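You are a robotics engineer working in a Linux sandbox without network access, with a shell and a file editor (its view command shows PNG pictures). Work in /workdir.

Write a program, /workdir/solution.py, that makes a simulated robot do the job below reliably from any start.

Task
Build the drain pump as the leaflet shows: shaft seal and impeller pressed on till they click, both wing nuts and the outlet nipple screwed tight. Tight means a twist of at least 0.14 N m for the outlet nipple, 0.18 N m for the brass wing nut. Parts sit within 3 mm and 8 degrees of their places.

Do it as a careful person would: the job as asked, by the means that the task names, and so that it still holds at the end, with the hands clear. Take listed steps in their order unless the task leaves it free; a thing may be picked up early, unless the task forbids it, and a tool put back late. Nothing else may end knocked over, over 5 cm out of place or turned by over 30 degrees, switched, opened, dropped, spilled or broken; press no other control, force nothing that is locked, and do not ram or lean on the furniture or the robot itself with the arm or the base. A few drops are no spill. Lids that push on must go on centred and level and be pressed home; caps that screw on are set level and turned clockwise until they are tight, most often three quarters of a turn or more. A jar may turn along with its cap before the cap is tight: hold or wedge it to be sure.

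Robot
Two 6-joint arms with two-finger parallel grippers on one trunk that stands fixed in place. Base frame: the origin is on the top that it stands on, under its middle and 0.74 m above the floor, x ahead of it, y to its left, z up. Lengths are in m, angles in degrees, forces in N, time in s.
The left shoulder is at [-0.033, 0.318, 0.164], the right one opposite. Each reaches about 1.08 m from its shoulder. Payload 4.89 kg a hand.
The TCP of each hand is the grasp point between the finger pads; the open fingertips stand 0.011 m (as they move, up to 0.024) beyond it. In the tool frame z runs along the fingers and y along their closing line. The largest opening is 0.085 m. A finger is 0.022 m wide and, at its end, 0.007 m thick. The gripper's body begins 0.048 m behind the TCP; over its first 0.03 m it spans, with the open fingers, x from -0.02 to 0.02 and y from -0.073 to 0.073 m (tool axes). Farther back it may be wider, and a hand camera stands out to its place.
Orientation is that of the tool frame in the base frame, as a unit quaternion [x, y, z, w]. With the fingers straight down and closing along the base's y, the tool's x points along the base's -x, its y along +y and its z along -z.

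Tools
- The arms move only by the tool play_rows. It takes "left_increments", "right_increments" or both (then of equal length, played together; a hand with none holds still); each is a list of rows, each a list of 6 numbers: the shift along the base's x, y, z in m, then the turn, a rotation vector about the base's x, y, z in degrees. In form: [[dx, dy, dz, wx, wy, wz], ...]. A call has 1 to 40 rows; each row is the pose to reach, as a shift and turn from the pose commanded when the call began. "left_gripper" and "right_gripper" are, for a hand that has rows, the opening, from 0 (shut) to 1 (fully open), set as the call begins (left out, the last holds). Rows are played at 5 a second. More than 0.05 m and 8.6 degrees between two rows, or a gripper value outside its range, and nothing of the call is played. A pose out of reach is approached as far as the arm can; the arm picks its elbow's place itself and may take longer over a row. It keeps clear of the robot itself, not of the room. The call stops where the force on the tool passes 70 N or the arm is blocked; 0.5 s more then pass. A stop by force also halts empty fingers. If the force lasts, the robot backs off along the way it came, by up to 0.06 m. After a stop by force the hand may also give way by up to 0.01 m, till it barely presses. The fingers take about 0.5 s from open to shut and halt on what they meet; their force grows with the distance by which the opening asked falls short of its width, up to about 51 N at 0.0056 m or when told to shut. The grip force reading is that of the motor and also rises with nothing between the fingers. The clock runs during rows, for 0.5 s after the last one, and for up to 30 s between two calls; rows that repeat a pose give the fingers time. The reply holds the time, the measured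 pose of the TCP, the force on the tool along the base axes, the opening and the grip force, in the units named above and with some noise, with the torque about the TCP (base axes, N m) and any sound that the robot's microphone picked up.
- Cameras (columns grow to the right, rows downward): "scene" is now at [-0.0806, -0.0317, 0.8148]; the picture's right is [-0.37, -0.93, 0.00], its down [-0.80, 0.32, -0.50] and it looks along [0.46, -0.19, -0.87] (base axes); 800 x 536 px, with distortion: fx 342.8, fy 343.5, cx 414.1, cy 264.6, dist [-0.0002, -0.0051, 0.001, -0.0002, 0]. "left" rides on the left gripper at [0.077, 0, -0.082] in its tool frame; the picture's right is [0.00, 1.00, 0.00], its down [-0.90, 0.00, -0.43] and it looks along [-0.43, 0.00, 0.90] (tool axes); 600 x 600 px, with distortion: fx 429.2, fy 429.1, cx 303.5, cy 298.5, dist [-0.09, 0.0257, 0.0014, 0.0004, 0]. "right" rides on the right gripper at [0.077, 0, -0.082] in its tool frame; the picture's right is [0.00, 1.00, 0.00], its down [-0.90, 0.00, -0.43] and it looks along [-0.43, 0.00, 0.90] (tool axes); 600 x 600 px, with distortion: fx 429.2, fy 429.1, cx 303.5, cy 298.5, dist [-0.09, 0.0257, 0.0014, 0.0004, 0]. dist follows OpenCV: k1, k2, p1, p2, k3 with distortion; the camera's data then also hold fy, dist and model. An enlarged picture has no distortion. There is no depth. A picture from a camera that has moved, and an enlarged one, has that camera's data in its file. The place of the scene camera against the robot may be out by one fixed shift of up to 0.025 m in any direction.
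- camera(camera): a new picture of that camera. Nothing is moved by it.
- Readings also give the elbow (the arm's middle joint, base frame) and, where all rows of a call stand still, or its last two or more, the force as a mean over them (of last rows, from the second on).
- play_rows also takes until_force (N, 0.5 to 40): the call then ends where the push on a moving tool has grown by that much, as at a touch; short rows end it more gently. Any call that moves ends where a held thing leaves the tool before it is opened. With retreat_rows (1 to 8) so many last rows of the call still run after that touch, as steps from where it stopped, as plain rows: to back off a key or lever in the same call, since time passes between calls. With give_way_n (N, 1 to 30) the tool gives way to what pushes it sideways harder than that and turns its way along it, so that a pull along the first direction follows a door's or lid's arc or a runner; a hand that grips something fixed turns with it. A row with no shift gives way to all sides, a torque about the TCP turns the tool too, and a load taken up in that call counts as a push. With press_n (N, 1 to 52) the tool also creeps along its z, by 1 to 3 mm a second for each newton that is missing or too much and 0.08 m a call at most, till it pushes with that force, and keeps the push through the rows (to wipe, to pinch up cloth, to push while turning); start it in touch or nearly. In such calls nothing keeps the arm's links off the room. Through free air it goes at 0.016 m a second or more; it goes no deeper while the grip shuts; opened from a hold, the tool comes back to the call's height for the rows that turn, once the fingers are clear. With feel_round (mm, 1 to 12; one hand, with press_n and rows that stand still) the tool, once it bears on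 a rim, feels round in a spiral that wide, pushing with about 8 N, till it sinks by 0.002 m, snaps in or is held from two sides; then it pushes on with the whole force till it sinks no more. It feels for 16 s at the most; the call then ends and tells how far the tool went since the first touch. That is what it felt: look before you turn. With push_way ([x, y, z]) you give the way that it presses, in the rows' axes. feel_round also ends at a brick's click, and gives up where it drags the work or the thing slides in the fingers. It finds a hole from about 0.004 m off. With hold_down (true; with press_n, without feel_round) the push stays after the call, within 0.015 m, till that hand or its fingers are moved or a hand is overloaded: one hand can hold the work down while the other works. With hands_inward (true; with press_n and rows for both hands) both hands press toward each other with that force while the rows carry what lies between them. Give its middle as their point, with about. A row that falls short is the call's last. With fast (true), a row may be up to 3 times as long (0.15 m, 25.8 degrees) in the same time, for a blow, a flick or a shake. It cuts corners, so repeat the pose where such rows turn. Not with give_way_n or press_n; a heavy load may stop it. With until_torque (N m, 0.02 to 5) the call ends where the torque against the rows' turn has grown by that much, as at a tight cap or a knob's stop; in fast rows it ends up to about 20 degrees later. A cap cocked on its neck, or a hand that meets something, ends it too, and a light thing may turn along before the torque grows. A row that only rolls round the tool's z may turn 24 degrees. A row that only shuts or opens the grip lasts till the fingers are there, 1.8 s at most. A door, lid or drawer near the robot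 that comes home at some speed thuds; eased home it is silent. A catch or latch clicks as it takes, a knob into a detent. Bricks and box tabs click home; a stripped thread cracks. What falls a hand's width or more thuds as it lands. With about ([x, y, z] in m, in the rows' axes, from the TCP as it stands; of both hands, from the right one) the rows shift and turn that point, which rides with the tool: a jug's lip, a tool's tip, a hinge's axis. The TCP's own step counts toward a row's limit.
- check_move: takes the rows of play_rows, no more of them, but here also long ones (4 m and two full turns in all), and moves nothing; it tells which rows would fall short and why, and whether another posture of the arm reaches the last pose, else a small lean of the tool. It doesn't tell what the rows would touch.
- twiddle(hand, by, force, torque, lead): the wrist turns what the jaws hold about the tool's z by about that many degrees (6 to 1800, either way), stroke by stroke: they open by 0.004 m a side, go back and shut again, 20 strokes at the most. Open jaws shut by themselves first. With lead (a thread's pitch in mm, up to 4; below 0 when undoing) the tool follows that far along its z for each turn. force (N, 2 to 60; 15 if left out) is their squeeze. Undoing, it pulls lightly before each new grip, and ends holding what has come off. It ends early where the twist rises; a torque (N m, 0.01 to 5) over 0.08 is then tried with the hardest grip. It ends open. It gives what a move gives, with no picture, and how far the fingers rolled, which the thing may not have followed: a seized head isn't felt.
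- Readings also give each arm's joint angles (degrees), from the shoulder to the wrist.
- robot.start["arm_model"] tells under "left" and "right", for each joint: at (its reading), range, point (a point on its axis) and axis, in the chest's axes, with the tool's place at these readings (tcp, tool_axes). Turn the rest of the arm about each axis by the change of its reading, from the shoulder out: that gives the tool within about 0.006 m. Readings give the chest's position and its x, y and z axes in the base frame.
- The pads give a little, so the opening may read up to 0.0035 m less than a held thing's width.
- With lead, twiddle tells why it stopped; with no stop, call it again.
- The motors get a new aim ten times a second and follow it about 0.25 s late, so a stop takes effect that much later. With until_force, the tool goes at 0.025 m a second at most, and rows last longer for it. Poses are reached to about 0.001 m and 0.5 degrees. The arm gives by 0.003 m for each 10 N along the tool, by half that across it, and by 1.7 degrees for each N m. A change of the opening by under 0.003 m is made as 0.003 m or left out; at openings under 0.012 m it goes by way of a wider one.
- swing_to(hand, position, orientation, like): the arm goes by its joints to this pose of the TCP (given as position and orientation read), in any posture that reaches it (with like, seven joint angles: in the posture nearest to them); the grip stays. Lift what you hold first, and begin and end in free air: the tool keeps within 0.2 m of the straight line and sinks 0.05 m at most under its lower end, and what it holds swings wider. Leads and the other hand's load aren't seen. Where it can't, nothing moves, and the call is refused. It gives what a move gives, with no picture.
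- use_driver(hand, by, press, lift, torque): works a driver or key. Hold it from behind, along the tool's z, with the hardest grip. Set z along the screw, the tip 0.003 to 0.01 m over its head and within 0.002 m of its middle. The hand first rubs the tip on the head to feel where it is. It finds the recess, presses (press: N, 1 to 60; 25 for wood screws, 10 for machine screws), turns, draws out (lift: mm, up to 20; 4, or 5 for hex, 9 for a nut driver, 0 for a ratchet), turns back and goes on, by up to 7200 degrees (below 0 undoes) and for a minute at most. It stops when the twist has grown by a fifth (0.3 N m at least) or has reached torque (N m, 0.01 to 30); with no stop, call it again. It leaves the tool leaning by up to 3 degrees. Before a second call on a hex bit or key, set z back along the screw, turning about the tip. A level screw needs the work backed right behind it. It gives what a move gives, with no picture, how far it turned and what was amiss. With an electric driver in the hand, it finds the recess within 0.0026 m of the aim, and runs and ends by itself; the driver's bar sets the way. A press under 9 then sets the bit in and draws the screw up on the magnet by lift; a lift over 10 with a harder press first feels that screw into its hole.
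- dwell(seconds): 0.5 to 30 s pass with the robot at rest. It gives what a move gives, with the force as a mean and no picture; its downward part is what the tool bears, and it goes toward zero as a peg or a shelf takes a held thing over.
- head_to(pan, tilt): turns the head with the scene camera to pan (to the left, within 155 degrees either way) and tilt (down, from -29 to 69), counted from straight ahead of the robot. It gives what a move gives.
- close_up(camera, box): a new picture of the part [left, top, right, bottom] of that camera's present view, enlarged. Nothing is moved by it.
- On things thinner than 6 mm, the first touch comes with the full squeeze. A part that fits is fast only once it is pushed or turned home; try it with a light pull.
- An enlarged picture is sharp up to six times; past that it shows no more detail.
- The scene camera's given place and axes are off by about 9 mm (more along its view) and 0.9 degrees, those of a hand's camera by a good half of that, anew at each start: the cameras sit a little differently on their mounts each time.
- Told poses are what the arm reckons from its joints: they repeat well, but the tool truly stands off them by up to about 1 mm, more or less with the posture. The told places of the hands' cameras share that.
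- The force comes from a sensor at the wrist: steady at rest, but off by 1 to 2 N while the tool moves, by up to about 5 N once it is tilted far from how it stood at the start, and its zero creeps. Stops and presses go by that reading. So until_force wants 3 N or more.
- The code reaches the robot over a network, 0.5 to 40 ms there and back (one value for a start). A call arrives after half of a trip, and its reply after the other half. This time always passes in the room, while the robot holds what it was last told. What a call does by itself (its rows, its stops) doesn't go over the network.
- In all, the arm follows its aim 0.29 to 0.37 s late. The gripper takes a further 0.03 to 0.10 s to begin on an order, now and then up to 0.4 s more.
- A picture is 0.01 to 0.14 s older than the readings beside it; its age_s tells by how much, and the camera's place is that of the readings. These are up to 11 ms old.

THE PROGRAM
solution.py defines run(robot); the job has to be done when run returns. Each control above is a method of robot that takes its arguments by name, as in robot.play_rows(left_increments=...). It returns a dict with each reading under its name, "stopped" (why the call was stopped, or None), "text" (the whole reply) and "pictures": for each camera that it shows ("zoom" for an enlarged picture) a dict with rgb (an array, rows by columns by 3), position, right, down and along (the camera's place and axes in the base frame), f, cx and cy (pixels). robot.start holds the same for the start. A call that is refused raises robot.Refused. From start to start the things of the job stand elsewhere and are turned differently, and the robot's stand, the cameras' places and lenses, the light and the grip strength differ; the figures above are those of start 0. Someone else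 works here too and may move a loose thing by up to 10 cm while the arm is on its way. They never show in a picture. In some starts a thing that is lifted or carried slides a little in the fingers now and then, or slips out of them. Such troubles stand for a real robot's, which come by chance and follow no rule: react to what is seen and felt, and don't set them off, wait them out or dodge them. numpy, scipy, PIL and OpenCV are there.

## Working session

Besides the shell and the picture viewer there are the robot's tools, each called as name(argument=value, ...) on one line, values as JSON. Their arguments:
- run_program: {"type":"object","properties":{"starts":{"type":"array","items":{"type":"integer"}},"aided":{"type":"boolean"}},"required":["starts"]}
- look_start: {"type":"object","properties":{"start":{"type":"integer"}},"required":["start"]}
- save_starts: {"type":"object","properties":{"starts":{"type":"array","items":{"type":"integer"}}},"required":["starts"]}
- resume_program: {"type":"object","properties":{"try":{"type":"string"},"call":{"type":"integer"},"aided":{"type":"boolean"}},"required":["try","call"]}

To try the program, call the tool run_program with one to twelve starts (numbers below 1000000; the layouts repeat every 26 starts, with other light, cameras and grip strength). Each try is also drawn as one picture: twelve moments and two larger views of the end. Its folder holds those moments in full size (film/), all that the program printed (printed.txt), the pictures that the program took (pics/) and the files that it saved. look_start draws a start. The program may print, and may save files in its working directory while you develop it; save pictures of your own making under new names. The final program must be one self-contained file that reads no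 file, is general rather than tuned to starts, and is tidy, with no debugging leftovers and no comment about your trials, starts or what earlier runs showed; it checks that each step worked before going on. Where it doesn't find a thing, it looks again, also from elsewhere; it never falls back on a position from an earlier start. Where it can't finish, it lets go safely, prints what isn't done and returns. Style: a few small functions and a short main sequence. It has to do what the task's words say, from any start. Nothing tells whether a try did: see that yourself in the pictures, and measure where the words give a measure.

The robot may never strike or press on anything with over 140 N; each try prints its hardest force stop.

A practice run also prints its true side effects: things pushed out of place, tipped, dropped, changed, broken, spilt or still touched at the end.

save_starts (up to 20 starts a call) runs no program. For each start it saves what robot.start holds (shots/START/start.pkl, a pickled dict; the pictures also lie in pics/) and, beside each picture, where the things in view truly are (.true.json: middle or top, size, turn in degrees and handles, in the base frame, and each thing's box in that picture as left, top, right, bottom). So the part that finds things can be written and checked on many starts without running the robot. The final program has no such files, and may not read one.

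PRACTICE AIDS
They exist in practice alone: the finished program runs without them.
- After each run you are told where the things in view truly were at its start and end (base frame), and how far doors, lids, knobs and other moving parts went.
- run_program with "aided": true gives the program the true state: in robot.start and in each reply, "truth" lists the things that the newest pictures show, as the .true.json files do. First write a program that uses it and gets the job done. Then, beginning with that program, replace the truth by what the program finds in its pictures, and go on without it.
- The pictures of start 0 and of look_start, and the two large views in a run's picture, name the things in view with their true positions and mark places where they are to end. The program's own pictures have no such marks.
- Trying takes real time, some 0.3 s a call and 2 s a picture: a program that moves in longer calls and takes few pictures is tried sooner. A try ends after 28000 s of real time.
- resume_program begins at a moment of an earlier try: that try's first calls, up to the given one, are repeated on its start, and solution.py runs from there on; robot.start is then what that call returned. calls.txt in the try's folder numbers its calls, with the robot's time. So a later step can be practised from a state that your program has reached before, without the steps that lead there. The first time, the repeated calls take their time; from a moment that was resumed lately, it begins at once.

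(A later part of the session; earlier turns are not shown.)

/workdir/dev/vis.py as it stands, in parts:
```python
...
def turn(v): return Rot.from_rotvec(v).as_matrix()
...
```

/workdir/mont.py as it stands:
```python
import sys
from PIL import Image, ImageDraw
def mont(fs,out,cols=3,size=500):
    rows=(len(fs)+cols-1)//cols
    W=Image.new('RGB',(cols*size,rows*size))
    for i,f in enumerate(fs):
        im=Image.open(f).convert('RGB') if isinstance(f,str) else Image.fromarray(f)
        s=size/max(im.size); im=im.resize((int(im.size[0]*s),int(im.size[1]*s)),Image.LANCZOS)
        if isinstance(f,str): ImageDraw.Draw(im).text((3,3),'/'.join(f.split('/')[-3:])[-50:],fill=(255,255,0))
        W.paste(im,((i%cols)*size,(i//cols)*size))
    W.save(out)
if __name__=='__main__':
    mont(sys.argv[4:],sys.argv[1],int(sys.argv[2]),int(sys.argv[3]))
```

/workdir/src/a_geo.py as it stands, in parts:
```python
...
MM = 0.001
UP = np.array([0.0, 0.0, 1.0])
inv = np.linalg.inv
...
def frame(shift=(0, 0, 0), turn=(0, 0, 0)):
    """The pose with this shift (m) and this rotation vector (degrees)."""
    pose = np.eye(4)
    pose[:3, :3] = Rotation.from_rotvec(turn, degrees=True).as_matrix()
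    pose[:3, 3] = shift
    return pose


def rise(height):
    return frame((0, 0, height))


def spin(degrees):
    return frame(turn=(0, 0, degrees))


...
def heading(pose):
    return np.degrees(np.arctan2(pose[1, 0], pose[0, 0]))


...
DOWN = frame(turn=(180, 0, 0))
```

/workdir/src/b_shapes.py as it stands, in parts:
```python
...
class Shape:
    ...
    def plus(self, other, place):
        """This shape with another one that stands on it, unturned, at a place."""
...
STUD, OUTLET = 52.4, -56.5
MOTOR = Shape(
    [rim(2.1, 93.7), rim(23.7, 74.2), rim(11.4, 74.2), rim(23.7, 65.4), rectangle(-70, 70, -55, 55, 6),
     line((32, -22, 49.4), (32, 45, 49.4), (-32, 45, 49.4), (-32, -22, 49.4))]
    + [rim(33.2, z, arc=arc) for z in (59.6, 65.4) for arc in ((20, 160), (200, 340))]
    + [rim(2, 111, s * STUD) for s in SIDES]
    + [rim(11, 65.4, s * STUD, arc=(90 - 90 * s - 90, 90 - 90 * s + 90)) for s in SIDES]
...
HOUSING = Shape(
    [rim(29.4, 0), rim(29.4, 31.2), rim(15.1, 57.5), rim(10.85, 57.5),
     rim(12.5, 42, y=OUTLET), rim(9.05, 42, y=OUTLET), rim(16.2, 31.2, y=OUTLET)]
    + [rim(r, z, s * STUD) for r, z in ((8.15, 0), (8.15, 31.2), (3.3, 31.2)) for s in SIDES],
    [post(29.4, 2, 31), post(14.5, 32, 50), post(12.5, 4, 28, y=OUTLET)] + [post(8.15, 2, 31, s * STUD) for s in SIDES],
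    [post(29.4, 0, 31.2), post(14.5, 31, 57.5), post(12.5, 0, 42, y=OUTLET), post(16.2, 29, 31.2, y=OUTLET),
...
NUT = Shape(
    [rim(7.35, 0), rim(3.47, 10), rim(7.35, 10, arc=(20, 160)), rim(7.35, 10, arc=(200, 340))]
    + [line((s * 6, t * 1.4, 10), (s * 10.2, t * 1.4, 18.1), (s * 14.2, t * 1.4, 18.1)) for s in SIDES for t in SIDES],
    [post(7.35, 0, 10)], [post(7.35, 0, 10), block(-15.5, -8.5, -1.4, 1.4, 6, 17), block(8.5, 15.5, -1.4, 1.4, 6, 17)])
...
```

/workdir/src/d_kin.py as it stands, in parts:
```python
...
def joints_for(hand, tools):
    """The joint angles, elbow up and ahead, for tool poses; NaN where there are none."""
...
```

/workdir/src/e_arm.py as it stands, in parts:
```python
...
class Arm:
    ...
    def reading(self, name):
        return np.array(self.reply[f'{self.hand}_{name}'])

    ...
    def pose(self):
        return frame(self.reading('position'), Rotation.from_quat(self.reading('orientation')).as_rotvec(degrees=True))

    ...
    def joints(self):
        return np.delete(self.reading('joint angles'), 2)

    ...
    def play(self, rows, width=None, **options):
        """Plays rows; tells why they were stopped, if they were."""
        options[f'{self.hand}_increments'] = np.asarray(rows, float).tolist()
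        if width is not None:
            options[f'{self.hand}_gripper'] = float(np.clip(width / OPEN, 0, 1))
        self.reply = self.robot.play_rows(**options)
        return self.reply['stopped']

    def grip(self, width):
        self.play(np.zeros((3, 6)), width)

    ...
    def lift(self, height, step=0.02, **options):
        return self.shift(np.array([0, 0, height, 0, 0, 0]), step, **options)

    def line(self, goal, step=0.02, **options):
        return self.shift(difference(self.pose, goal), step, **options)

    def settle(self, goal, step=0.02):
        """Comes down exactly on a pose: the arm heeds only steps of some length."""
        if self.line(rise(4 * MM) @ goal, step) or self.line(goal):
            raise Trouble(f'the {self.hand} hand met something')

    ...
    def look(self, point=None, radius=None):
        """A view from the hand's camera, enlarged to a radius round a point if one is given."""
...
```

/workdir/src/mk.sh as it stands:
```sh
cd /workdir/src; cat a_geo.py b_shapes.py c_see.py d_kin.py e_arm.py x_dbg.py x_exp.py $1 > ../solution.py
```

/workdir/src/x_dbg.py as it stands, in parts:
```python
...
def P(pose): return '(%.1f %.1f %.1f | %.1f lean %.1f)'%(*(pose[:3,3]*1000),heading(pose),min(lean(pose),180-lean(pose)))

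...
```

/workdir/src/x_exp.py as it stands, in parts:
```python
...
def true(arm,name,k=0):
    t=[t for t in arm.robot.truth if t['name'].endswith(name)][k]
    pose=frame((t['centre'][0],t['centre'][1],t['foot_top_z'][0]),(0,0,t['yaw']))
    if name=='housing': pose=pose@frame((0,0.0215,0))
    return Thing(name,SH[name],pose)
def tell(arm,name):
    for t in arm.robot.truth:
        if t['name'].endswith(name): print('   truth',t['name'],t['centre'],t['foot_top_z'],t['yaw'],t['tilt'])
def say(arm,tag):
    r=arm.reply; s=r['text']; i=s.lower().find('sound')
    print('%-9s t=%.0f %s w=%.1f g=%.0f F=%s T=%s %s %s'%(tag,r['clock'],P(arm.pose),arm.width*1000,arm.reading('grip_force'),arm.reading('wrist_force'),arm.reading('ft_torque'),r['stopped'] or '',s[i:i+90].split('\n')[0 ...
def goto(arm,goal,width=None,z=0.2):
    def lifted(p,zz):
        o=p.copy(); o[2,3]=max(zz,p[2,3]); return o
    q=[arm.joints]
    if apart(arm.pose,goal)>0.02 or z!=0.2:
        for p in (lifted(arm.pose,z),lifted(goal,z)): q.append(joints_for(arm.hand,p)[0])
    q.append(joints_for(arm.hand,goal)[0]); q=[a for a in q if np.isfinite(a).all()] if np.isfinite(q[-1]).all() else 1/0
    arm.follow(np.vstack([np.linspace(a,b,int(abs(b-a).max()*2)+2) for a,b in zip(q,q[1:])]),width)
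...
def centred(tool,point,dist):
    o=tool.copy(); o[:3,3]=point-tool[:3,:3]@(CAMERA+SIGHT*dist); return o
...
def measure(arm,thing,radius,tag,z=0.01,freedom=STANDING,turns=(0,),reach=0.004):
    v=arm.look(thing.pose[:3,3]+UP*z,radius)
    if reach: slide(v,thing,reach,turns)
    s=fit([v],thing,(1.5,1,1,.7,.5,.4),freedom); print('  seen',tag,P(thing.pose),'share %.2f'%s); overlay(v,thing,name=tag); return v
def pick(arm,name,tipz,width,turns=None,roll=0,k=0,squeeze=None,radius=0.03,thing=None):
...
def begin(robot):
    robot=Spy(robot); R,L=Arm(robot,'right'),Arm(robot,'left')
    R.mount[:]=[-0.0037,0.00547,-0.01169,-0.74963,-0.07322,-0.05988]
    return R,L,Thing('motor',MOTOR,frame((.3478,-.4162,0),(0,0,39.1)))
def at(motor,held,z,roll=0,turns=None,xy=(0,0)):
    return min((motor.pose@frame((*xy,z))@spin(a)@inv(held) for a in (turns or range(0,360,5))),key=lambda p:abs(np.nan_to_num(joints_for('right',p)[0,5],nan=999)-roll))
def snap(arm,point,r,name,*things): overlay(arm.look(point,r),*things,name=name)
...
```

```bash
cd /workdir; cut -c1-200 runs/021_start7/printed.txt | grep -v "0.405, -0.65" | head -16; tail -1 runs/021_start7/calls.txt
```

```text
above     t=203 (388.5 -385.3 139.8 | -105.6 lean 0.4) w=14.7 g=40 F=[ 0.4  0.  -0.3] T=[-0.01  0.05 -0.01]  
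z109.6    t=205 (388.7 -384.7 135.5 | -105.5 lean 0.4) w=14.1 g=40 F=[ 4.   1.4 -2.8] T=[-0.04  0.01  0.04] stopped in row 6 (right hand): the force on the tool changed by as much as was asked; the co
k0        t=210 (389.4 -383.5 134.3 | 74.2 lean 0.3) w=14.1 g=39 F=[ 3.2  2.8 -3.6] T=[ 0.14 -0.06  0.02]  
   truth brass wing nut [0.389, -0.384, 0.117] [0.108, 0.126] 99.0 0
k1        t=226 (389.9 -382.8 135.1 | 74.2 lean 0.2) w=14.1 g=40 F=[4.1 2.7 0.4] T=[0.09 0.04 0.03]  
k2        t=239 (389.1 -383.4 134.9 | 74.5 lean 0.1) w=14.1 g=40 F=[0.9 0.2 0.1] T=[-0.05  0.06  0.04]  
k3        t=252 (389.3 -383.0 134.4 | 74.2 lean 0.2) w=14.1 g=40 F=[3.2 3.1 0. ] T=[ 0.13 -0.01  0.02]  
   truth brass wing nut [0.389, -0.384, 0.116] [0.107, 0.125] -84.0 0
k4        t=265 (389.4 -383.1 133.3 | 74.0 lean 0.1) w=14.1 g=39 F=[3.5 3.8 0. ] T=[ 0.08 -0.01  0.03]  
k5        t=278 (389.7 -383.4 133.0 | 74.3 lean 0.1) w=14.1 g=40 F=[5.4 1.7 0.2] T=[-0.05  0.07  0.02]  
k6        t=292 (389.8 -382.7 131.9 | 74.4 lean 0.2) w=14.1 g=40 F=[2.9 3.7 0.1] T=[-0.02  0.12  0.03]  
   truth brass wing nut [0.389, -0.384, 0.114] [0.105, 0.123] 96.0 0
k7        t=305 (389.6 -383.1 131.9 | 74.1 lean 0.3) w=14.1 g=39 F=[3.4 4.4 0.2] T=[-0.12 -0.08  0.04]  
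k8        t=321 (389.5 -383.0 131.2 | 74.0 lean 0.2) w=14.1 g=40 F=[3.8 3.5 0.5] T=[-0.03  0.15  0.03]  
k9        t=334 (389.6 -383.2 130.5 | 74.2 lean 0.2) w=14.1 g=40 F=[3.1 3.2 0.6] T=[ 0.12 -0.05  0.04]  
   truth brass wing nut [0.389, -0.384, 0.113] [0.104, 0.122] -84.0 0
171 405.9 s play_rows
```

```bash
cd /workdir/src && tail -7 ../runs/021_start7/calls.txt | tr '\n' ';'; cat > y.py <<'E'
def run(robot):
    R,L,motor=begin(robot)
    for k in range(30):
        if R.joints[5]>160: R.grip(0.04); R.play([[0,0,0,0,0,22.5*i] for i in range(1,9)]); R.grip(0); say(R,'regrip')
        R.play([[0,0,0,0,0,-5]]+[[0,0,0,0,0,-10]]*3); print('%.0f'%heading(R.pose),R.reading('ft_torque')[2],R.reading('wrist_force'),R.width,[l for l in R.reply['text'].split('\n') if 'heard' in l])
        if k%3==2: R.look(); tell(R,'motor')
        if k==14: R.lift(-0.008,0.002); say(R,'lean on')
    R.grip(0.04); R.lift(0.04); snap(R,motor.pose[:3,3]+UP*0.1,0.09,'n_end'); tell(R,'nut'); tell(R,'motor'); R.lift(0.003)
E
sh mk.sh y.py
```

```text
165 399.4 s play_rows;166 400.6 s play_rows;167 401.9 s play_rows;168 403.4 s play_rows;169 404.8 s play_rows;170 404.8 s close_up;171 405.9 s play_rows;
```

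resume_program(try="021_start7", call=167, aided=true)

```text
start 7: the program ran to its end; ended at 458 s after 48 calls; force stops 0; side effects: none; picture: runs/022_start7/film.png
truly, at the start (base frame, m): drain pump motor middle [0.347, -0.416, 0.056], turned 39.0 degrees; sealing ring middle [0.101, -0.072, 0.022], turned -54.0 degrees; pump housing middle [0.517, -0.526, 0.029], turned -18.0 degrees; check ball middle [0.221, -0.182, 0.008], turned 40.0 degrees; shaft seal middle [0.182, 0.022, 0.006], turned -175.0 degrees; impeller middle [0.324, -0.279, 0.007], turned 58.0 degrees; brass wing nut middle [0.473, -0.371, 0.009], turned 158.0 degrees; brass wing nut middle [0.405, -0.65, 0.009], turned 130.0 degrees; outlet nipple middle [0.373, -0.572, 0.02], turned -144.0 degrees; leaflet middle [0.478, -0.132, 0.133], turned -41.0 degrees
truly, at the end (base frame, m): drain pump motor middle [0.349, -0.419, 0.056], turned -3.0 degrees; sealing ring middle [0.35, -0.419, 0.069], turned -178.0 degrees; pump housing middle [0.349, -0.44, 0.102], turned -3.0 degrees; check ball middle [0.221, -0.182, 0.008], turned 40.0 degrees; brass wing nut middle [0.401, -0.421, 0.111], turned -178.0 degrees; brass wing nut middle [0.405, -0.65, 0.009], turned 130.0 degrees; outlet nipple middle [0.373, -0.572, 0.02], turned -144.0 degrees; leaflet middle [0.478, -0.132, 0.133], turned -41.0 degrees; small parts board middle [0.118, -0.096, 0.01], turned -54.0 degrees
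156 0.09 [3.4 2.7 0.1] 0.0141 []
146 0.13 [2.8 3.  0.2] 0.0141 []
136 0.13 [ 1.3 -0.5  1. ] 0.0141 []
   truth drain pump motor [0.349, -0.419, 0.056] [0.0, 0.111] 40.0 0
126 0.16 [ 4.3 -1.6  0.3] 0.0141 []
116 0.18 [ 3.7 -1.8  0.4] 0.0141 []
106 0.19 [ 3.5 -1.8  0.2] 0.0141 []
   truth drain pump motor [0.349, -0.419, 0.056] [0.0, 0.111] 40.0 0
96 0.22 [5.8 0.1 0. ] 0.0141 []
86 0.22 [ 4.3 -2.8  0.2] 0.0141 []
77 0.24 [ 3.9 -1.2 -0.1] 0.0141 []
   truth drain pump motor [0.349, -0.419, 0.056] [0.0, 0.111] 40.0 0
66 0.23 [ 3.6 -2.4  0.5] 0.0144 []
56 0.29 [ 3.4 -2.5  0.4] 0.0144 []
46 0.2 [-3.1 -3.1  1.1] 0.0144 []
   truth drain pump motor [0.342, -0.414, 0.056] [0.0, 0.111] 32.0 0
36 0.24 [-0.2 -1.9  0. ] 0.0144 []
26 0.22 [ 1.2 -2.8  0.4] 0.0144 []
16 0.23 [ 0.5 -0.8  0.6] 0.0144 []
   truth drain pump motor [0.338, -0.403, 0.056] [0.0, 0.111] 20.0 0
lean on   t=426 (388.4 -384.9 128.0 | 16.1 lean 0.3) w=14.1 g=40 F=[-7.3 -1.6 22.2] T=[-0.08  0.1   0.14]  
6 0.27 [-3.9 -0.5 21.9] 0.0144 []
-3 0.36 [-3.1 -1.2 18.7] 0.0144 []
regrip    t=435 (388.4 -384.1 120.5 | 175.8 lean 0.2) w=0.0 g=31 F=[0.3 0.2 0.4] T=[-0.04  0.06  0.  ]  
166 -0.01 [ 0.2  0.3 -0.1] 0.0 []
   truth drain pump motor [0.349, -0.419, 0.056] [0.0, 0.111] -3.0 0
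156 -0.01 [0.3 0.2 0.6] 0.0 []
146 0.0 [0.  0.3 0.9] 0.0 []
136 -0.01 [0.3 0.2 0.8] 0.0 []
   truth drain pump motor [0.349, -0.419, 0.056] [0.0, 0.111] -3.0 0
126 -0.01 [0.2 0.4 0. ] 0.0 []
116 0.01 [ 0.3 -0.2  0.2] 0.0 []
106 0.01 [0.4 0.5 0.6] 0.0 []
   truth drain pump motor [0.349, -0.419, 0.056] [0.0, 0.111] -3.0 0
96 0.0 [0.4 0.3 0.2] 0.0 []
86 0.0 [ 0.7 -0.1  0.6] 0.0 []
76 0.01 [0.4 0.1 0.3] 0.0 []
   truth drain pump motor [0.349, -0.419, 0.056] [0.0, 0.111] -3.0 0
66 0.0 [0.2 0.1 0.6] 0.0 []
56 0.01 [0.5 0.5 0.4] 0.0 []
46 0.0 [ 0.4 -0.1  0.1] 0.0 []
   truth drain pump motor [0.349, -0.419, 0.056] [0.0, 0.111] -3.0 0
   truth brass wing nut [0.401, -0.421, 0.111] [0.102, 0.12] -178.0 0
   truth brass wing nut [0.405, -0.65, 0.009] [0.0, 0.018] 130.0 0
   truth drain pump motor [0.349, -0.419, 0.056] [0.0, 0.111] -3.0 0
```

```bash
cd /workdir/src
cat > y.py <<'E'
def fake(R,name,x,y,z,yaw): R.robot.truth=[dict(name=name,centre=[x,y,0],foot_top_z=[z],yaw=yaw,tilt=0)]
def heard(R): return [l for l in R.reply['text'].split('\n') if 'heard' in l]
def run(robot):
    R,L,motor=begin(robot)
    motor.shape=MOTOR.plus(HOUSING,(0,0,.0712)); motor.pose=frame((.3495,-.418,0),(0,0,41)); xy=(0,OUTLET*MM)
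    fake(R,'ball',.221,-.182,0,0)
    b,held=pick(R,'ball',0.004,0.016,radius=0.025,squeeze=0.002); print(P(held)); held=frame(held[:3,3],(180,0,0))
    goto(R,at(motor,held,0.14,xy=xy)); measure(R,motor,0.1,'motor_b',z=0.1,reach=0.004)
    R.settle(at(motor,held,0.116,xy=xy),0.005); R.lift(-0.01,0.001,until_force=4); say(R,'z%.1f'%((R.pose@held)[2,3]*1000))
    R.grip(0.03); print(heard(R)); R.lift(0.04); 
    o=(motor.pose@frame((*xy,0.1)))[:3,3]; snap(R,o,0.03,'ball_in'); tell(R,'ball')
    goto(R,centred(rise(0)@R.pose@frame(turn=(0,25,0)),o,0.17),0.06); snap(R,o,0.03,'ball_in2'); tell(R,'ball')
    fake(R,'nipple',.373,-.572,0,0)
    n,held=pick(R,'nipple',0.018,0.019,radius=0.04); print(P(held)); held=frame(held[:3,3],(180,0,0))
    goto(R,at(motor,held,0.14,roll=-160,xy=xy)); measure(R,motor,0.1,'motor_n',z=0.1,reach=0)
    g=at(motor,held,0.116,roll=-160,xy=xy); R.settle(g,0.005)
    z=lambda:'z%.1f'%((R.pose@held)[2,3]*1000)
    R.lift(-0.015,0.001,until_force=5); say(R,z())
    for k in range(12):
        z0=R.pose[2,3]
        rows=[[0]*6]*3+[[0,0,-.004,0,0,0]]+[[0,0,-.004,0,0,-22.5*i] for i in range(1,9)]+[[0,0,0,0,0,-180]]*2
        s=R.play(rows,0,until_torque=0.12); say(R,z()); print('    ',heard(R))
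        if s: break
        dz=R.pose[2,3]-z0
        R.play([[0,0,dz,0,0,0]]*3+[[0,0,dz,0,0,22.5*i] for i in range(1,9)],0.03)
    R.lift(-0.006,0.003); say(R,'lean on')
    for k in range(14):
        if R.joints[5]>160: break
        R.play([[0,0,0,0,0,-10]]*4); print('%.0f'%heading(R.pose),z(),R.reading('ft_torque')[2],R.reading('wrist_force'),R.width,heard(R))
        if k%4==3: R.look(); tell(R,'motor'); tell(R,'nipple')
    R.lift(0.006,0.003); R.grip(0.04); R.lift(0.05); snap(R,motor.pose[:3,3]+UP*0.1,0.09,'n_end'); tell(R,'nipple'); tell(R,'motor'); R.lift(0.003)
E
sh mk.sh y.py
```

```text
(no output)
```

resume_program(try="021_start7", call=171, aided=true)

```text
start 7: the program ran to its end; ended at 525 s after 68 calls; force stops 0; side effects: none; picture: runs/023_start7/film.png
truly, at the start (base frame, m): drain pump motor middle [0.347, -0.416, 0.056], turned 39.0 degrees; sealing ring middle [0.101, -0.072, 0.022], turned -54.0 degrees; pump housing middle [0.517, -0.526, 0.029], turned -18.0 degrees; check ball middle [0.221, -0.182, 0.008], turned 40.0 degrees; shaft seal middle [0.182, 0.022, 0.006], turned -175.0 degrees; impeller middle [0.324, -0.279, 0.007], turned 58.0 degrees; brass wing nut middle [0.473, -0.371, 0.009], turned 158.0 degrees; brass wing nut middle [0.405, -0.65, 0.009], turned 130.0 degrees; outlet nipple middle [0.373, -0.572, 0.02], turned -144.0 degrees; leaflet middle [0.478, -0.132, 0.133], turned -41.0 degrees
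truly, at the end (base frame, m): drain pump motor middle [0.352, -0.418, 0.056], turned 37.0 degrees; sealing ring middle [0.352, -0.418, 0.069], turned -139.0 degrees; pump housing middle [0.365, -0.435, 0.101], turned 37.0 degrees; impeller middle [0.352, -0.418, 0.091], turned 2.0 degrees; brass wing nut middle [0.394, -0.387, 0.111], turned 8.0 degrees; brass wing nut middle [0.405, -0.65, 0.009], turned 130.0 degrees; outlet nipple middle [0.387, -0.463, 0.124], turned 19.0 degrees; leaflet middle [0.478, -0.132, 0.133], turned -41.0 degrees
 -0.0 lean 0.3) share 0.91
   truth outlet nipple [0.372, -0.572, 0.08] [0.06, 0.1] -144.0 0
(-0.7 -0.0 41.3 | 130.5 lean 0.2)
  seen motor_n (350.2 -418.4 0.0 | 40.7 lean 0.0) share 0.64
z114.0    t=455 (387.6 -461.5 155.3 | -49.3 lean 0.1) w=17.9 g=40 F=[0.6 0.4 1.2] T=[0.04 0.09 0.  ] stopped in row 6 (right hand): the force on the tool changed by as much as was asked; the commanded pose now lies on the row's line, as far along as the tool got 
z111.7    t=459 (386.8 -461.7 153.0 | 130.8 lean 0.8) w=17.6 g=40 F=[-0.5  1.  -8.3] T=[-0.44  0.15 -0.01]  
     []
z111.4    t=467 (387.6 -462.2 152.7 | 130.7 lean 0.9) w=17.6 g=40 F=[ 4.5 -1.   0.5] T=[-0.44  0.03  0.01]  
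     []
z110.7    t=474 (387.3 -462.4 152.0 | 131.0 lean 0.9) w=17.6 g=40 F=[ 2.5 -0.9  0.4] T=[-0.45  0.17  0.04]  
     []
z109.6    t=482 (387.7 -461.9 150.9 | 130.9 lean 0.9) w=17.6 g=40 F=[ 2.1 -0.8  0.4] T=[-0.47  0.09  0.06]  
     []
z108.6    t=490 (387.8 -461.9 149.9 | 130.9 lean 0.9) w=17.9 g=40 F=[ 1.9 -1.6  0.6] T=[-0.64  0.27  0.07]  
     []
z107.4    t=497 (388.0 -461.9 148.7 | 140.5 lean 1.3) w=17.6 g=39 F=[0.9 1.6 1.5] T=[-0.06  0.23 -0.19] stopped in row 13 (right hand): the torque grew by the amount asked; the commanded pose is now the measured one 
     []
lean on   t=498 (388.1 -462.0 148.5 | 140.7 lean 1.5) w=17.6 g=40 F=[-2.6  2.7 17. ] T=[-0.07  0.4  -0.18]  
132 z107.0 0.24 [ 0.2  2.2 14.9] 0.0176 []
122 z106.6 0.43 [ 0.1  3.1 15.4] 0.0176 []
112 z105.9 0.28 [-1.4  2.3 14.4] 0.0179 []
101 z105.3 0.15 [-1.7  3.  13.5] 0.0179 []
   truth drain pump motor [0.35, -0.42, 0.056] [0.0, 0.111] 39.0 0
   truth outlet nipple [0.387, -0.463, 0.124] [0.103, 0.144] 21.0 3
92 z105.1 0.43 [ 1.2  0.2 10.7] 0.0176 []
82 z104.8 0.28 [-1.3  2.8 12.1] 0.0179 []
71 z104.6 0.18 [-0.3  2.  11.4] 0.0176 []
62 z104.3 0.44 [-0.6  0.6  9. ] 0.0176 []
   truth drain pump motor [0.35, -0.42, 0.056] [0.0, 0.111] 39.0 0
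   truth outlet nipple [0.387, -0.463, 0.124] [0.103, 0.144] 21.0 3
52 z104.0 0.34 [-0.2  1.9  8.7] 0.0179 []
42 z103.7 0.22 [-1.1  1.2  8.4] 0.0176 []
32 z103.5 0.46 [-0.8  1.4  6.3] 0.0176 []
21 z103.1 0.29 [-3.1 -1.2  6.6] 0.0179 []
   truth drain pump motor [0.35, -0.42, 0.056] [0.0, 0.111] 39.0 0
   truth outlet nipple [0.387, -0.463, 0.124] [0.103, 0.144] 21.0 3
12 z102.8 0.2 [-3.9 -1.1  6.1] 0.0176 []
2 z102.7 0.45 [1.3 0.7 5.3] 0.0176 []
   truth outlet nipple [0.387, -0.463, 0.124] [0.103, 0.145] 19.0 3
   truth drain pump motor [0.352, -0.418, 0.056] [0.0, 0.111] 37.0 0
```

```bash
cd /workdir; d=$(ls -d runs/* | tail -1); echo $d; cut -c1-150 $d/printed.txt | head -24; tail -1 $d/calls.txt; python3 mont.py v/a.png 3 400 $d/{ball_table,ball_held,ball_in,ball_in2,nipple_held,n_end}.jpg
```

```text
runs/023_start7
  seen ball_table (221.5 -182.0 0.0 | -0.0 lean 0.0) share 0.60
down      t=414 (221.5 -182.1 27.6 | -150.2 lean 0.4) w=40.0 g=0 F=[ 0.5 -0.1  0.8] T=[0.01 0.07 0.  ]  
grip      t=416 (221.6 -182.0 27.9 | -150.2 lean 0.4) w=16.0 g=17 F=[ 0.3 -0.1  0.9] T=[0.03 0.05 0.  ] stopped in row 3 (right hand): the held thing 
lift      t=418 (221.3 -182.2 88.0 | -150.2 lean 0.4) w=16.0 g=40 F=[0.5 0.1 0.1] T=[0.01 0.06 0.  ]  
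  expect (221.3 -182.4 60.1 | -0.0 lean 0.0)
  seen ball_held (219.9 -182.9 60.2 | 0.0 lean 0.3) share 0.74
   truth check ball [0.221, -0.183, 0.068] [0.06, 0.076] 40.0 1
(1.4 0.2 27.8 | -150.2 lean 0.7)
  seen motor_b (349.6 -417.6 0.0 | 40.7 lean 0.0) share 0.65
z111.4    t=427 (387.4 -461.6 139.2 | 150.7 lean 0.0) w=16.0 g=40 F=[0.6 0.1 1.2] T=[-0.01  0.08  0.02] stopped in row 8 (right hand): the force on th
[]
   truth check ball [0.387, -0.459, 0.104] [0.094, 0.113] -19.0 9
   truth check ball [0.387, -0.459, 0.104] [0.094, 0.113] -19.0 9
  seen nipple_table (373.6 -572.0 0.0 | -0.0 lean 0.0) share 0.67
down      t=439 (372.9 -572.1 41.5 | 130.5 lean 0.5) w=44.2 g=0 F=[0.6 0.3 0.6] T=[-0.04  0.1   0.01]  
grip      t=440 (373.0 -572.1 41.6 | 130.5 lean 0.5) w=17.9 g=40 F=[0.3 0.4 0.9] T=[-0.05  0.03  0.  ]  
lift      t=443 (372.9 -571.9 101.4 | 130.5 lean 0.5) w=17.9 g=39 F=[0.3 0.3 0. ] T=[-0.03  0.03  0.01]  
  expect (373.0 -572.2 59.8 | -0.0 lean 0.0)
  seen nipple_held (373.0 -572.3 60.1 | -0.0 lean 0.3) share 0.91
   truth outlet nipple [0.372, -0.572, 0.08] [0.06, 0.1] -144.0 0
(-0.7 -0.0 41.3 | 130.5 lean 0.2)
  seen motor_n (350.2 -418.4 0.0 | 40.7 lean 0.0) share 0.64
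z114.0    t=455 (387.6 -461.5 155.3 | -49.3 lean 0.1) w=17.9 g=40 F=[0.6 0.4 1.2] T=[0.04 0.09 0.  ] stopped in row 6 (right hand): the force on the t
z111.7    t=459 (386.8 -461.7 153.0 | 130.8 lean 0.8) w=17.6 g=40 F=[-0.5  1.  -8.3] T=[-0.44  0.15 -0.01]  
239 525.1 s play_rows
```

View /workdir/v/a.png

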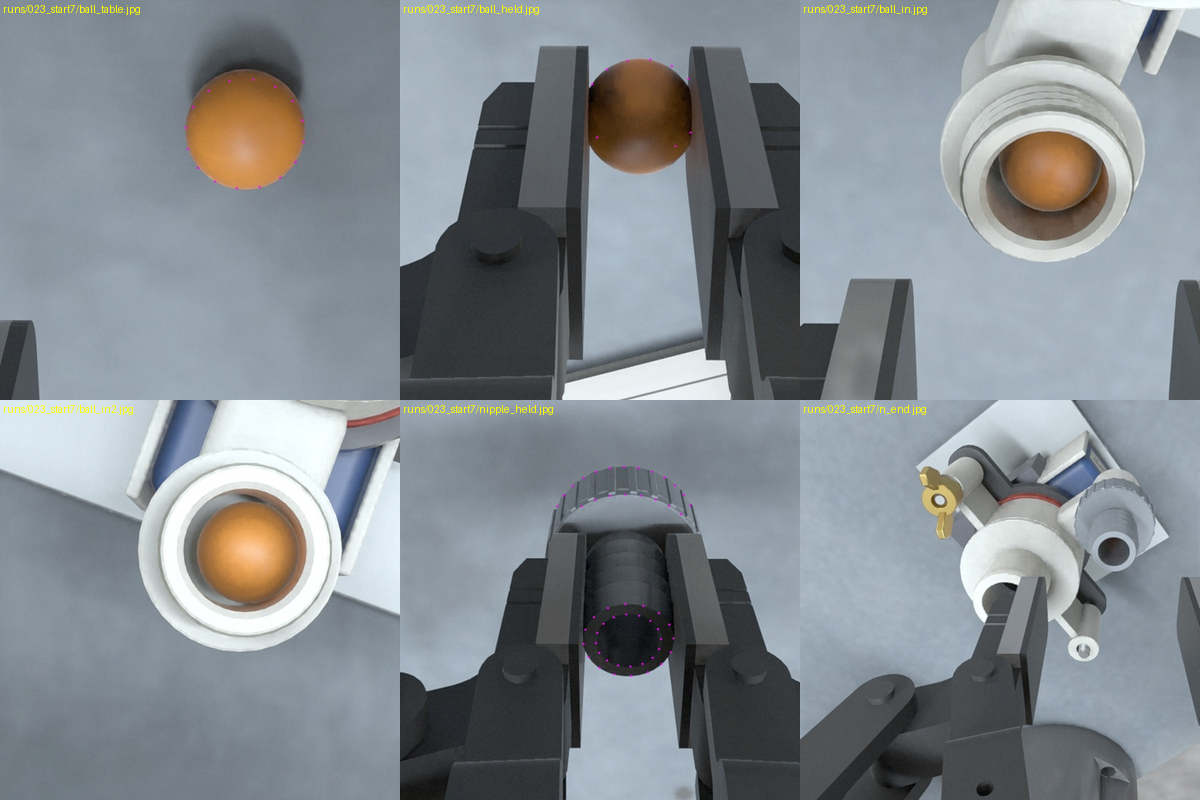

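```bash
cd /workdir; ls runs/023_start7/pics | head -8; python3 - <<'E'
import json,glob
for d in ('019_start7','021_start7','022_start7','023_start7'):
    for f in sorted(glob.glob(f'runs/{d}/pics/*.true.json')):
        T=json.load(open(f))
        print(d,f[-22:],[(t['name'].split()[-1],t['foot_top_z'],t['tilt']) for t in T['things'] if t['name'].split()[-1] in('housing','nipple','nut') and t['centre'][2]>0.08])
E
python3 mont.py v/a.png 2 700 runs/022_start7/n_end.jpg runs/023_start7/n_end.jpg
```

```text
219_zoom.json
219_zoom.png
220_zoom.json
220_zoom.png
226_zoom.json
226_zoom.png
229_zoom.json
229_zoom.png
```

View /workdir/v/a.png

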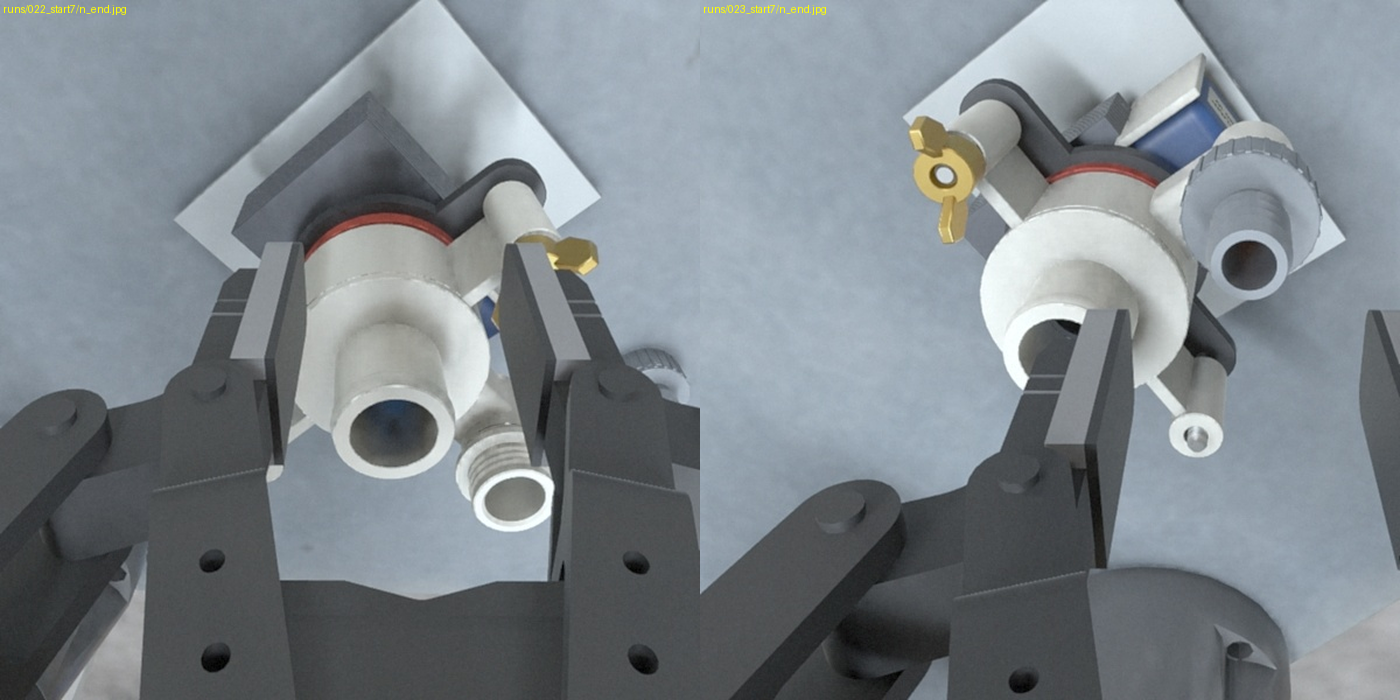

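```bash
cd /workdir/src
cat > y.py <<'E'
def fake(R,name,x,y,z,yaw): R.robot.truth=[dict(name=name,centre=[x,y,0],foot_top_z=[z],yaw=yaw,tilt=0)]
def heard(R): return [l for l in R.reply['text'].split('\n') if 'heard' in l]
def start(R,motor,t,held,xy,z):
    held=frame(held[:3,3])@frame(turn=(0,0,heading(held)))@frame(turn=(180,0,0))
    goto(R,at(motor,held,z+0.025,roll=-162,xy=xy)); measure(R,motor,0.1,'motor_n',z=0.1,reach=0.003)
    g=at(motor,held,z+0.005,roll=-162,xy=xy); R.settle(g,0.005)
    Z=lambda:'z%.1f'%((R.pose@held)[2,3]*1000)
    R.lift(-0.012,0.001,until_force=5); say(R,Z())
    off=(R.pose@held)[:3,3]-R.pose[:3,3]
    rows=[[0,0,-.002,0,0,0]]+[[0,0,-.002-.0015*i/40,0,0,-8.2*i] for i in range(1,39)]+[[0,0,-.0035,0,0,-8.2*38]]
    R.play(rows,about=list(off*[1,1,0]),until_torque=0.12); say(R,Z())
    R.play([[0,0,.005,0,0,0]]*3); say(R,Z())
    R.play([[0,0,-.002,0,0,0]]*2); t.pose=R.pose@held; R.grip(0.04); R.lift(0.03); 
def down(R,motor,t,xy,tipz,pitch,floor,torque,turns,openw):
    measure(R,motor,0.1,'motor_d',z=0.1,reach=0.003); tell(R,'housing')
    c=motor.pose@frame((*xy,t.pose[2,3])); t.pose=frame(c[:3,3],(0,0,heading(t.pose)))
    gs=[t.pose@rise(tipz+0.024)@spin(a)@DOWN for a in turns]
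    g=min(gs,key=lambda p:np.nan_to_num(joints_for('right',p)[0,5],nan=999)); goto(R,rise(0.03)@g,openw); R.settle(g,0.008); print(R.joints[5])
    held=inv(g)@t.pose; Z=lambda:'z%.1f'%((R.pose@held)[2,3]*1000)
    for k in range(20):
        z0=R.pose[2,3]; left=((R.pose@held)[2,3]-floor)/pitch*360
        if left<45: break
        by=min(180,left); n=int(by/22.6)+1
        rows=[[0]*6]*3+[[0,0,-.004,0,0,0]]+[[0,0,-.004,0,0,-by*i/n] for i in range(1,n+1)]+[[0,0,-pitch*by/360,0,0,-by]]*2
        s=R.play(rows,0,until_torque=0.12); print('  ',Z(),'%.0f'%R.joints[5],R.reading('ft_torque'),R.reading('wrist_force'),'STOP' if s else '',heard(R))
        if s or by<180: break
        dz=R.pose[2,3]-z0+pitch/2
        R.play([[0,0,dz,0,0,0]]*3+[[0,0,dz,0,0,22.5*i] for i in range(1,9)],openw)
    if torque:
        R.lift(-0.005,0.003); o=[]
        while R.joints[5]<160:
            R.play([[0,0,0,0,0,-8]]*4); o.append(float(R.reading('ft_torque')[2]))
            if o[-1]>torque: break
        print('   ramp',o,Z(),heard(R)); R.lift(0.005,0.003)
    t.pose=R.pose@held; R.grip(openw); R.lift(0.04); R.look(); tell(R,t.name); tell(R,'housing')
def run(robot):
    R,L,motor=begin(robot)
    motor.shape=MOTOR.plus(HOUSING,(0,0,.0712)); A,B=(STUD*MM,0),(-STUD*MM,0)
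    fake(R,'nut',.473,-.371,0,158)
    n1,held=pick(R,'nut',0.002,0.0147,radius=0.03,turns=(0,180)); start(R,motor,n1,held,A,0.1086)
    down(R,motor,n1,A,0.002,0.001,0.1028,0,(0,180),0.04)
    fake(R,'nut',.405,-.65,0,130)
    n2,held=pick(R,'nut',0.002,0.0147,radius=0.03,turns=(0,180)); start(R,motor,n2,held,B,0.1086)
    down(R,motor,n2,B,0.002,0.001,0.09,0.15,(0,180),0.04)
    down(R,motor,n1,A,0.002,0.001,0.09,0.3,(0,180),0.04)
    down(R,motor,n2,B,0.002,0.001,0.09,0.3,(0,180),0.04)
    down(R,motor,n1,A,0.002,0.001,0.09,0.3,(0,180),0.04); R.lift(0.003)
E
sh mk.sh y.py
```

```text
(no output)
```

resume_program(try="019_start7", call=109, aided=true)

```text
start 7: the program ran to its end; ended at 542 s after 173 calls; force stops 0; side effects: none; picture: runs/024_start7/film.png
truly, at the start (base frame, m): drain pump motor middle [0.347, -0.416, 0.056], turned 39.0 degrees; sealing ring middle [0.101, -0.072, 0.022], turned -54.0 degrees; pump housing middle [0.517, -0.526, 0.029], turned -18.0 degrees; check ball middle [0.221, -0.182, 0.008], turned 40.0 degrees; shaft seal middle [0.182, 0.022, 0.006], turned -175.0 degrees; impeller middle [0.324, -0.279, 0.007], turned 58.0 degrees; brass wing nut middle [0.473, -0.371, 0.009], turned 158.0 degrees; brass wing nut middle [0.405, -0.65, 0.009], turned 130.0 degrees; outlet nipple middle [0.373, -0.572, 0.02], turned -144.0 degrees; leaflet middle [0.478, -0.132, 0.133], turned -41.0 degrees
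truly, at the end (base frame, m): drain pump motor middle [0.347, -0.413, 0.056], turned 32.0 degrees; sealing ring middle [0.347, -0.412, 0.069], turned -145.0 degrees; pump housing middle [0.359, -0.431, 0.1], turned 32.0 degrees; check ball middle [0.221, -0.182, 0.008], turned 40.0 degrees; impeller middle [0.347, -0.413, 0.091], turned -3.0 degrees; brass wing nut middle [0.391, -0.385, 0.112], turned 137.0 degrees; brass wing nut middle [0.304, -0.441, 0.113], turned 0.0 degrees; outlet nipple middle [0.373, -0.572, 0.02], turned -144.0 degrees; leaflet middle [0.478, -0.132, 0.133], turned -41.0 degrees; small parts board middle [0.118, -0.096, 0.01], turned -54.0 degrees
ed pose now lies on the row's line, as far along as the tool got 
z107.7    t=348 (309.7 -448.8 134.5 | -8.1 lean 0.4) w=14.7 g=40 F=[-4.4  3.1  6.4] T=[-0.11  0.14  0.02]  
z107.8    t=349 (309.7 -448.8 134.6 | -8.1 lean 0.3) w=14.7 g=40 F=[ 1.4  0.6 -5.9] T=[-0.17  0.11 -0.03]  
  seen motor_d (350.2 -415.9 0.0 | 38.5 lean 0.0) share 0.64
   truth pump housing [0.363, -0.433, 0.101] [0.07, 0.132] 38.0 2
-31.2
   z106.8 148 [-0.09  0.23  0.02] [-6.6 -1.1  1. ]  []
   z105.9 148 [-0.06  0.08  0.03] [-5.4 -1.5  0.8]  []
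   z105.2 148 [-0.06  0.13  0.02] [-5.7 -2.   0.9]  []
   z105.1 148 [0.03 0.21 0.02] [-4.8 -2.2  0.6]  []
   z105.0 148 [-0.05  0.14  0.03] [-5.6 -1.6  0.7]  []
   z104.8 148 [-0.26  0.2   0.07] [-5.2 -0.9  0.5]  []
   z104.8 28 [-0.06  0.05 -0.09] [0.  0.7 1.1] STOP []
   ramp [0.05, 0.07, 0.04, 0.05, 0.09, 0.06, 0.04, 0.03, 0.05, 0.0, 0.03, 0.03, 0.01, 0.07, 0.05, 0.05, 0.03] z103.9 []
   truth brass wing nut [0.39, -0.384, 0.112] [0.103, 0.121] 173.0 0
   truth brass wing nut [0.309, -0.449, 0.114] [0.105, 0.123] -179.0 0
   truth pump housing [0.363, -0.433, 0.1] [0.07, 0.131] 38.0 1
  seen motor_d (350.0 -416.1 0.0 | 38.7 lean 0.0) share 0.69
   truth pump housing [0.363, -0.433, 0.1] [0.07, 0.131] 38.0 1
-167.6
   z102.2 -166 [-0.11  0.05 -0.32] [1.5 1.2 1.1] STOP []
   ramp [0.2, 0.27, 0.3, 0.35] z101.6 []
   truth brass wing nut [0.39, -0.384, 0.112] [0.102, 0.121] 144.0 0
   truth brass wing nut [0.308, -0.448, 0.114] [0.105, 0.123] -178.0 0
   truth pump housing [0.363, -0.433, 0.1] [0.07, 0.131] 38.0 1
  seen motor_d (349.4 -415.9 0.0 | 37.9 lean 0.0) share 0.68
   truth pump housing [0.363, -0.433, 0.1] [0.07, 0.131] 38.0 1
-16.8
   z104.2 -14 [-0.03  0.06 -0.12] [1.3 0.3 1.5] STOP []
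   ramp [0.06, 0.09, 0.1, 0.1, 0.1, 0.1, 0.07, 0.11, 0.1, 0.1, 0.1, 0.11, 0.1, 0.1, 0.1, 0.12, 0.09, 0.13, 0.06, 0.1, 0.09, 0.13] z103.5 []
   truth brass wing nut [0.391, -0.384, 0.112] [0.103, 0.121] 146.0 0
   truth brass wing nut [0.308, -0.448, 0.113] [0.104, 0.122] 5.0 0
   truth pump housing [0.362, -0.433, 0.1] [0.07, 0.13] 37.0 1
  seen motor_d (349.8 -415.6 0.0 | 37.6 lean 0.0) share 0.72
   truth pump housing [0.362, -0.433, 0.1] [0.07, 0.13] 37.0 1
-135.1
   z102.0 -136 [-0.11 -0.01  0.26] [-0.2  0.   0.8] STOP []
   ramp [0.51] z101.8 []
   truth brass wing nut [0.391, -0.385, 0.112] [0.103, 0.121] 137.0 0
   truth brass wing nut [0.304, -0.441, 0.113] [0.104, 0.122] 0.0 0
   truth pump housing [0.359, -0.431, 0.1] [0.07, 0.13] 32.0 1
```

```bash
cd /workdir; d=$(ls -d runs/* | tail -1); echo $d; cut -c1-120 $d/printed.txt | grep -v "^down\|^grip\|^lift\|expect" | head -48; tail -1 $d/calls.txt
```

```text
runs/024_start7
  seen nut_table (473.7 -370.8 0.0 | 158.5 lean 0.0) share 0.71
  seen nut_held (473.9 -371.2 60.1 | 157.7 lean 0.6) share 0.81
   truth brass wing nut [0.473, -0.372, 0.069] [0.06, 0.078] 158.0 0
   truth brass wing nut [0.405, -0.65, 0.009] [0.0, 0.018] 130.0 0
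  seen motor_n (347.7 -416.8 0.0 | 39.0 lean 0.0) share 0.76
z108.5    t=204 (389.3 -383.7 134.0 | -35.0 lean 0.2) w=14.7 g=40 F=[0.9 0.5 0.4] T=[-0.03  0.07  0.01] stopped in row 9
z107.8    t=212 (389.4 -383.4 133.3 | 13.6 lean 0.3) w=14.7 g=40 F=[0.7 4.  5.3] T=[-0.05  0.05  0.03]  
z107.9    t=214 (389.3 -383.3 133.4 | 13.6 lean 0.3) w=14.7 g=40 F=[ 0.5  0.1 -5.7] T=[-0.08 -0.05  0.01]  
  seen motor_d (348.3 -415.9 0.0 | 38.7 lean 0.0) share 0.76
   truth pump housing [0.362, -0.432, 0.1] [0.071, 0.129] 39.0 0
-29.9
   z108.3 150 [-0.04  0.13  0.04] [-3.2  2.4  4.2]  []
   z107.5 150 [-0.13  0.07  0.02] [-2.8  2.4  1.1]  []
   z107.0 150 [-0.13  0.12  0.03] [-1.8  3.8  0.9]  []
   z106.4 150 [-0.07  0.1   0.01] [0.8 0.5 0.2]  []
   z106.4 150 [-0.02  0.1   0.04] [0.6 0.3 0.5]  []
   z105.9 150 [-0.03  0.07  0.04] [0.3 0.1 0. ]  []
   z105.2 150 [-0.04  0.05  0.  ] [2.  4.3 0.2]  []
   z104.6 150 [-0.05  0.06  0.02] [2.  4.  0.2]  []
   z103.9 150 [ 0.13 -0.04  0.02] [3.  3.3 0.7]  []
   z104.2 150 [-0.14  0.03 -0.01] [2.2 4.8 0.1]  []
   z103.6 150 [0.   0.05 0.06] [5.6 2.2 0.1]  []
   z102.6 13 [-0.07  0.01 -0.09] [1.1 0.1 0.4] STOP []
   truth brass wing nut [0.39, -0.383, 0.112] [0.103, 0.121] 173.0 0
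   truth brass wing nut [0.405, -0.65, 0.009] [0.0, 0.018] 130.0 0
   truth pump housing [0.363, -0.432, 0.101] [0.07, 0.132] 39.0 2
  seen nut_table (405.9 -649.9 0.0 | 128.6 lean 0.0) share 0.79
  seen nut_held (406.4 -650.0 59.3 | 129.2 lean 0.1) share 0.82
   truth brass wing nut [0.39, -0.383, 0.112] [0.103, 0.121] 173.0 0
   truth brass wing nut [0.405, -0.65, 0.069] [0.06, 0.078] 130.0 0
  seen motor_n (349.9 -415.6 0.0 | 38.8 lean 0.0) share 0.56
z108.5    t=339 (309.3 -449.6 135.3 | -56.5 lean 0.3) w=14.7 g=40 F=[0.5 0.5 0.6] T=[-0.06  0.12  0.02] stopped in row 1
z107.7    t=348 (309.7 -448.8 134.5 | -8.1 lean 0.4) w=14.7 g=40 F=[-4.4  3.1  6.4] T=[-0.11  0.14  0.02]  
z107.8    t=349 (309.7 -448.8 134.6 | -8.1 lean 0.3) w=14.7 g=40 F=[ 1.4  0.6 -5.9] T=[-0.17  0.11 -0.03]  
  seen motor_d (350.2 -415.9 0.0 | 38.5 lean 0.0) share 0.64
   truth pump housing [0.363, -0.433, 0.101] [0.07, 0.132] 38.0 2
-31.2
   z106.8 148 [-0.09  0.23  0.02] [-6.6 -1.1  1. ]  []
   z105.9 148 [-0.06  0.08  0.03] [-5.4 -1.5  0.8]  []
   z105.2 148 [-0.06  0.13  0.02] [-5.7 -2.   0.9]  []
   z105.1 148 [0.03 0.21 0.02] [-4.8 -2.2  0.6]  []
   z105.0 148 [-0.05  0.14  0.03] [-5.6 -1.6  0.7]  []
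   z104.8 148 [-0.26  0.2   0.07] [-5.2 -0.9  0.5]  []
   z104.8 28 [-0.06  0.05 -0.09] [0.  0.7 1.1] STOP []
   ramp [0.05, 0.07, 0.04, 0.05, 0.09, 0.06, 0.04, 0.03, 0.05, 0.0, 0.03, 0.03, 0.01, 0.07, 0.05, 0.05, 0.03] z103.9 []
   truth brass wing nut [0.39, -0.384, 0.112] [0.103, 0.121] 173.0 0
   truth brass wing nut [0.309, -0.449, 0.114] [0.105, 0.123] -179.0 0
   truth pump housing [0.363, -0.433, 0.1] [0.07, 0.131] 38.0 1
282 541.8 s play_rows
```

```bash
cd /workdir/src
cat > y.py <<'E'
def run(robot):
    R,L,motor=begin(robot)
    t,held=pick(R,'motor',0.0665,0.0474,radius=0.09,turns=(0,180),thing=motor)
    R.play(np.zeros((4,6))); say(R,'weigh')
    goal=frame((0.50,-0.44,0.0),(0,0,100))@inv(held)
    R.line(rise(0.06)@goal,0.015); say(R,'over'); R.line(rise(0.004)@goal,0.01); R.lift(-0.008,0.001,until_force=6); say(R,'set')
    R.grip(0.08); R.lift(0.12); R.look(); tell(R,'motor')
E
sed -i 's/goal=frame((0.50,-0.44,0.0)/goal=frame((0.27,-0.62,0.0)/' y.py; sh mk.sh y.py
```

```text
(no output)
```

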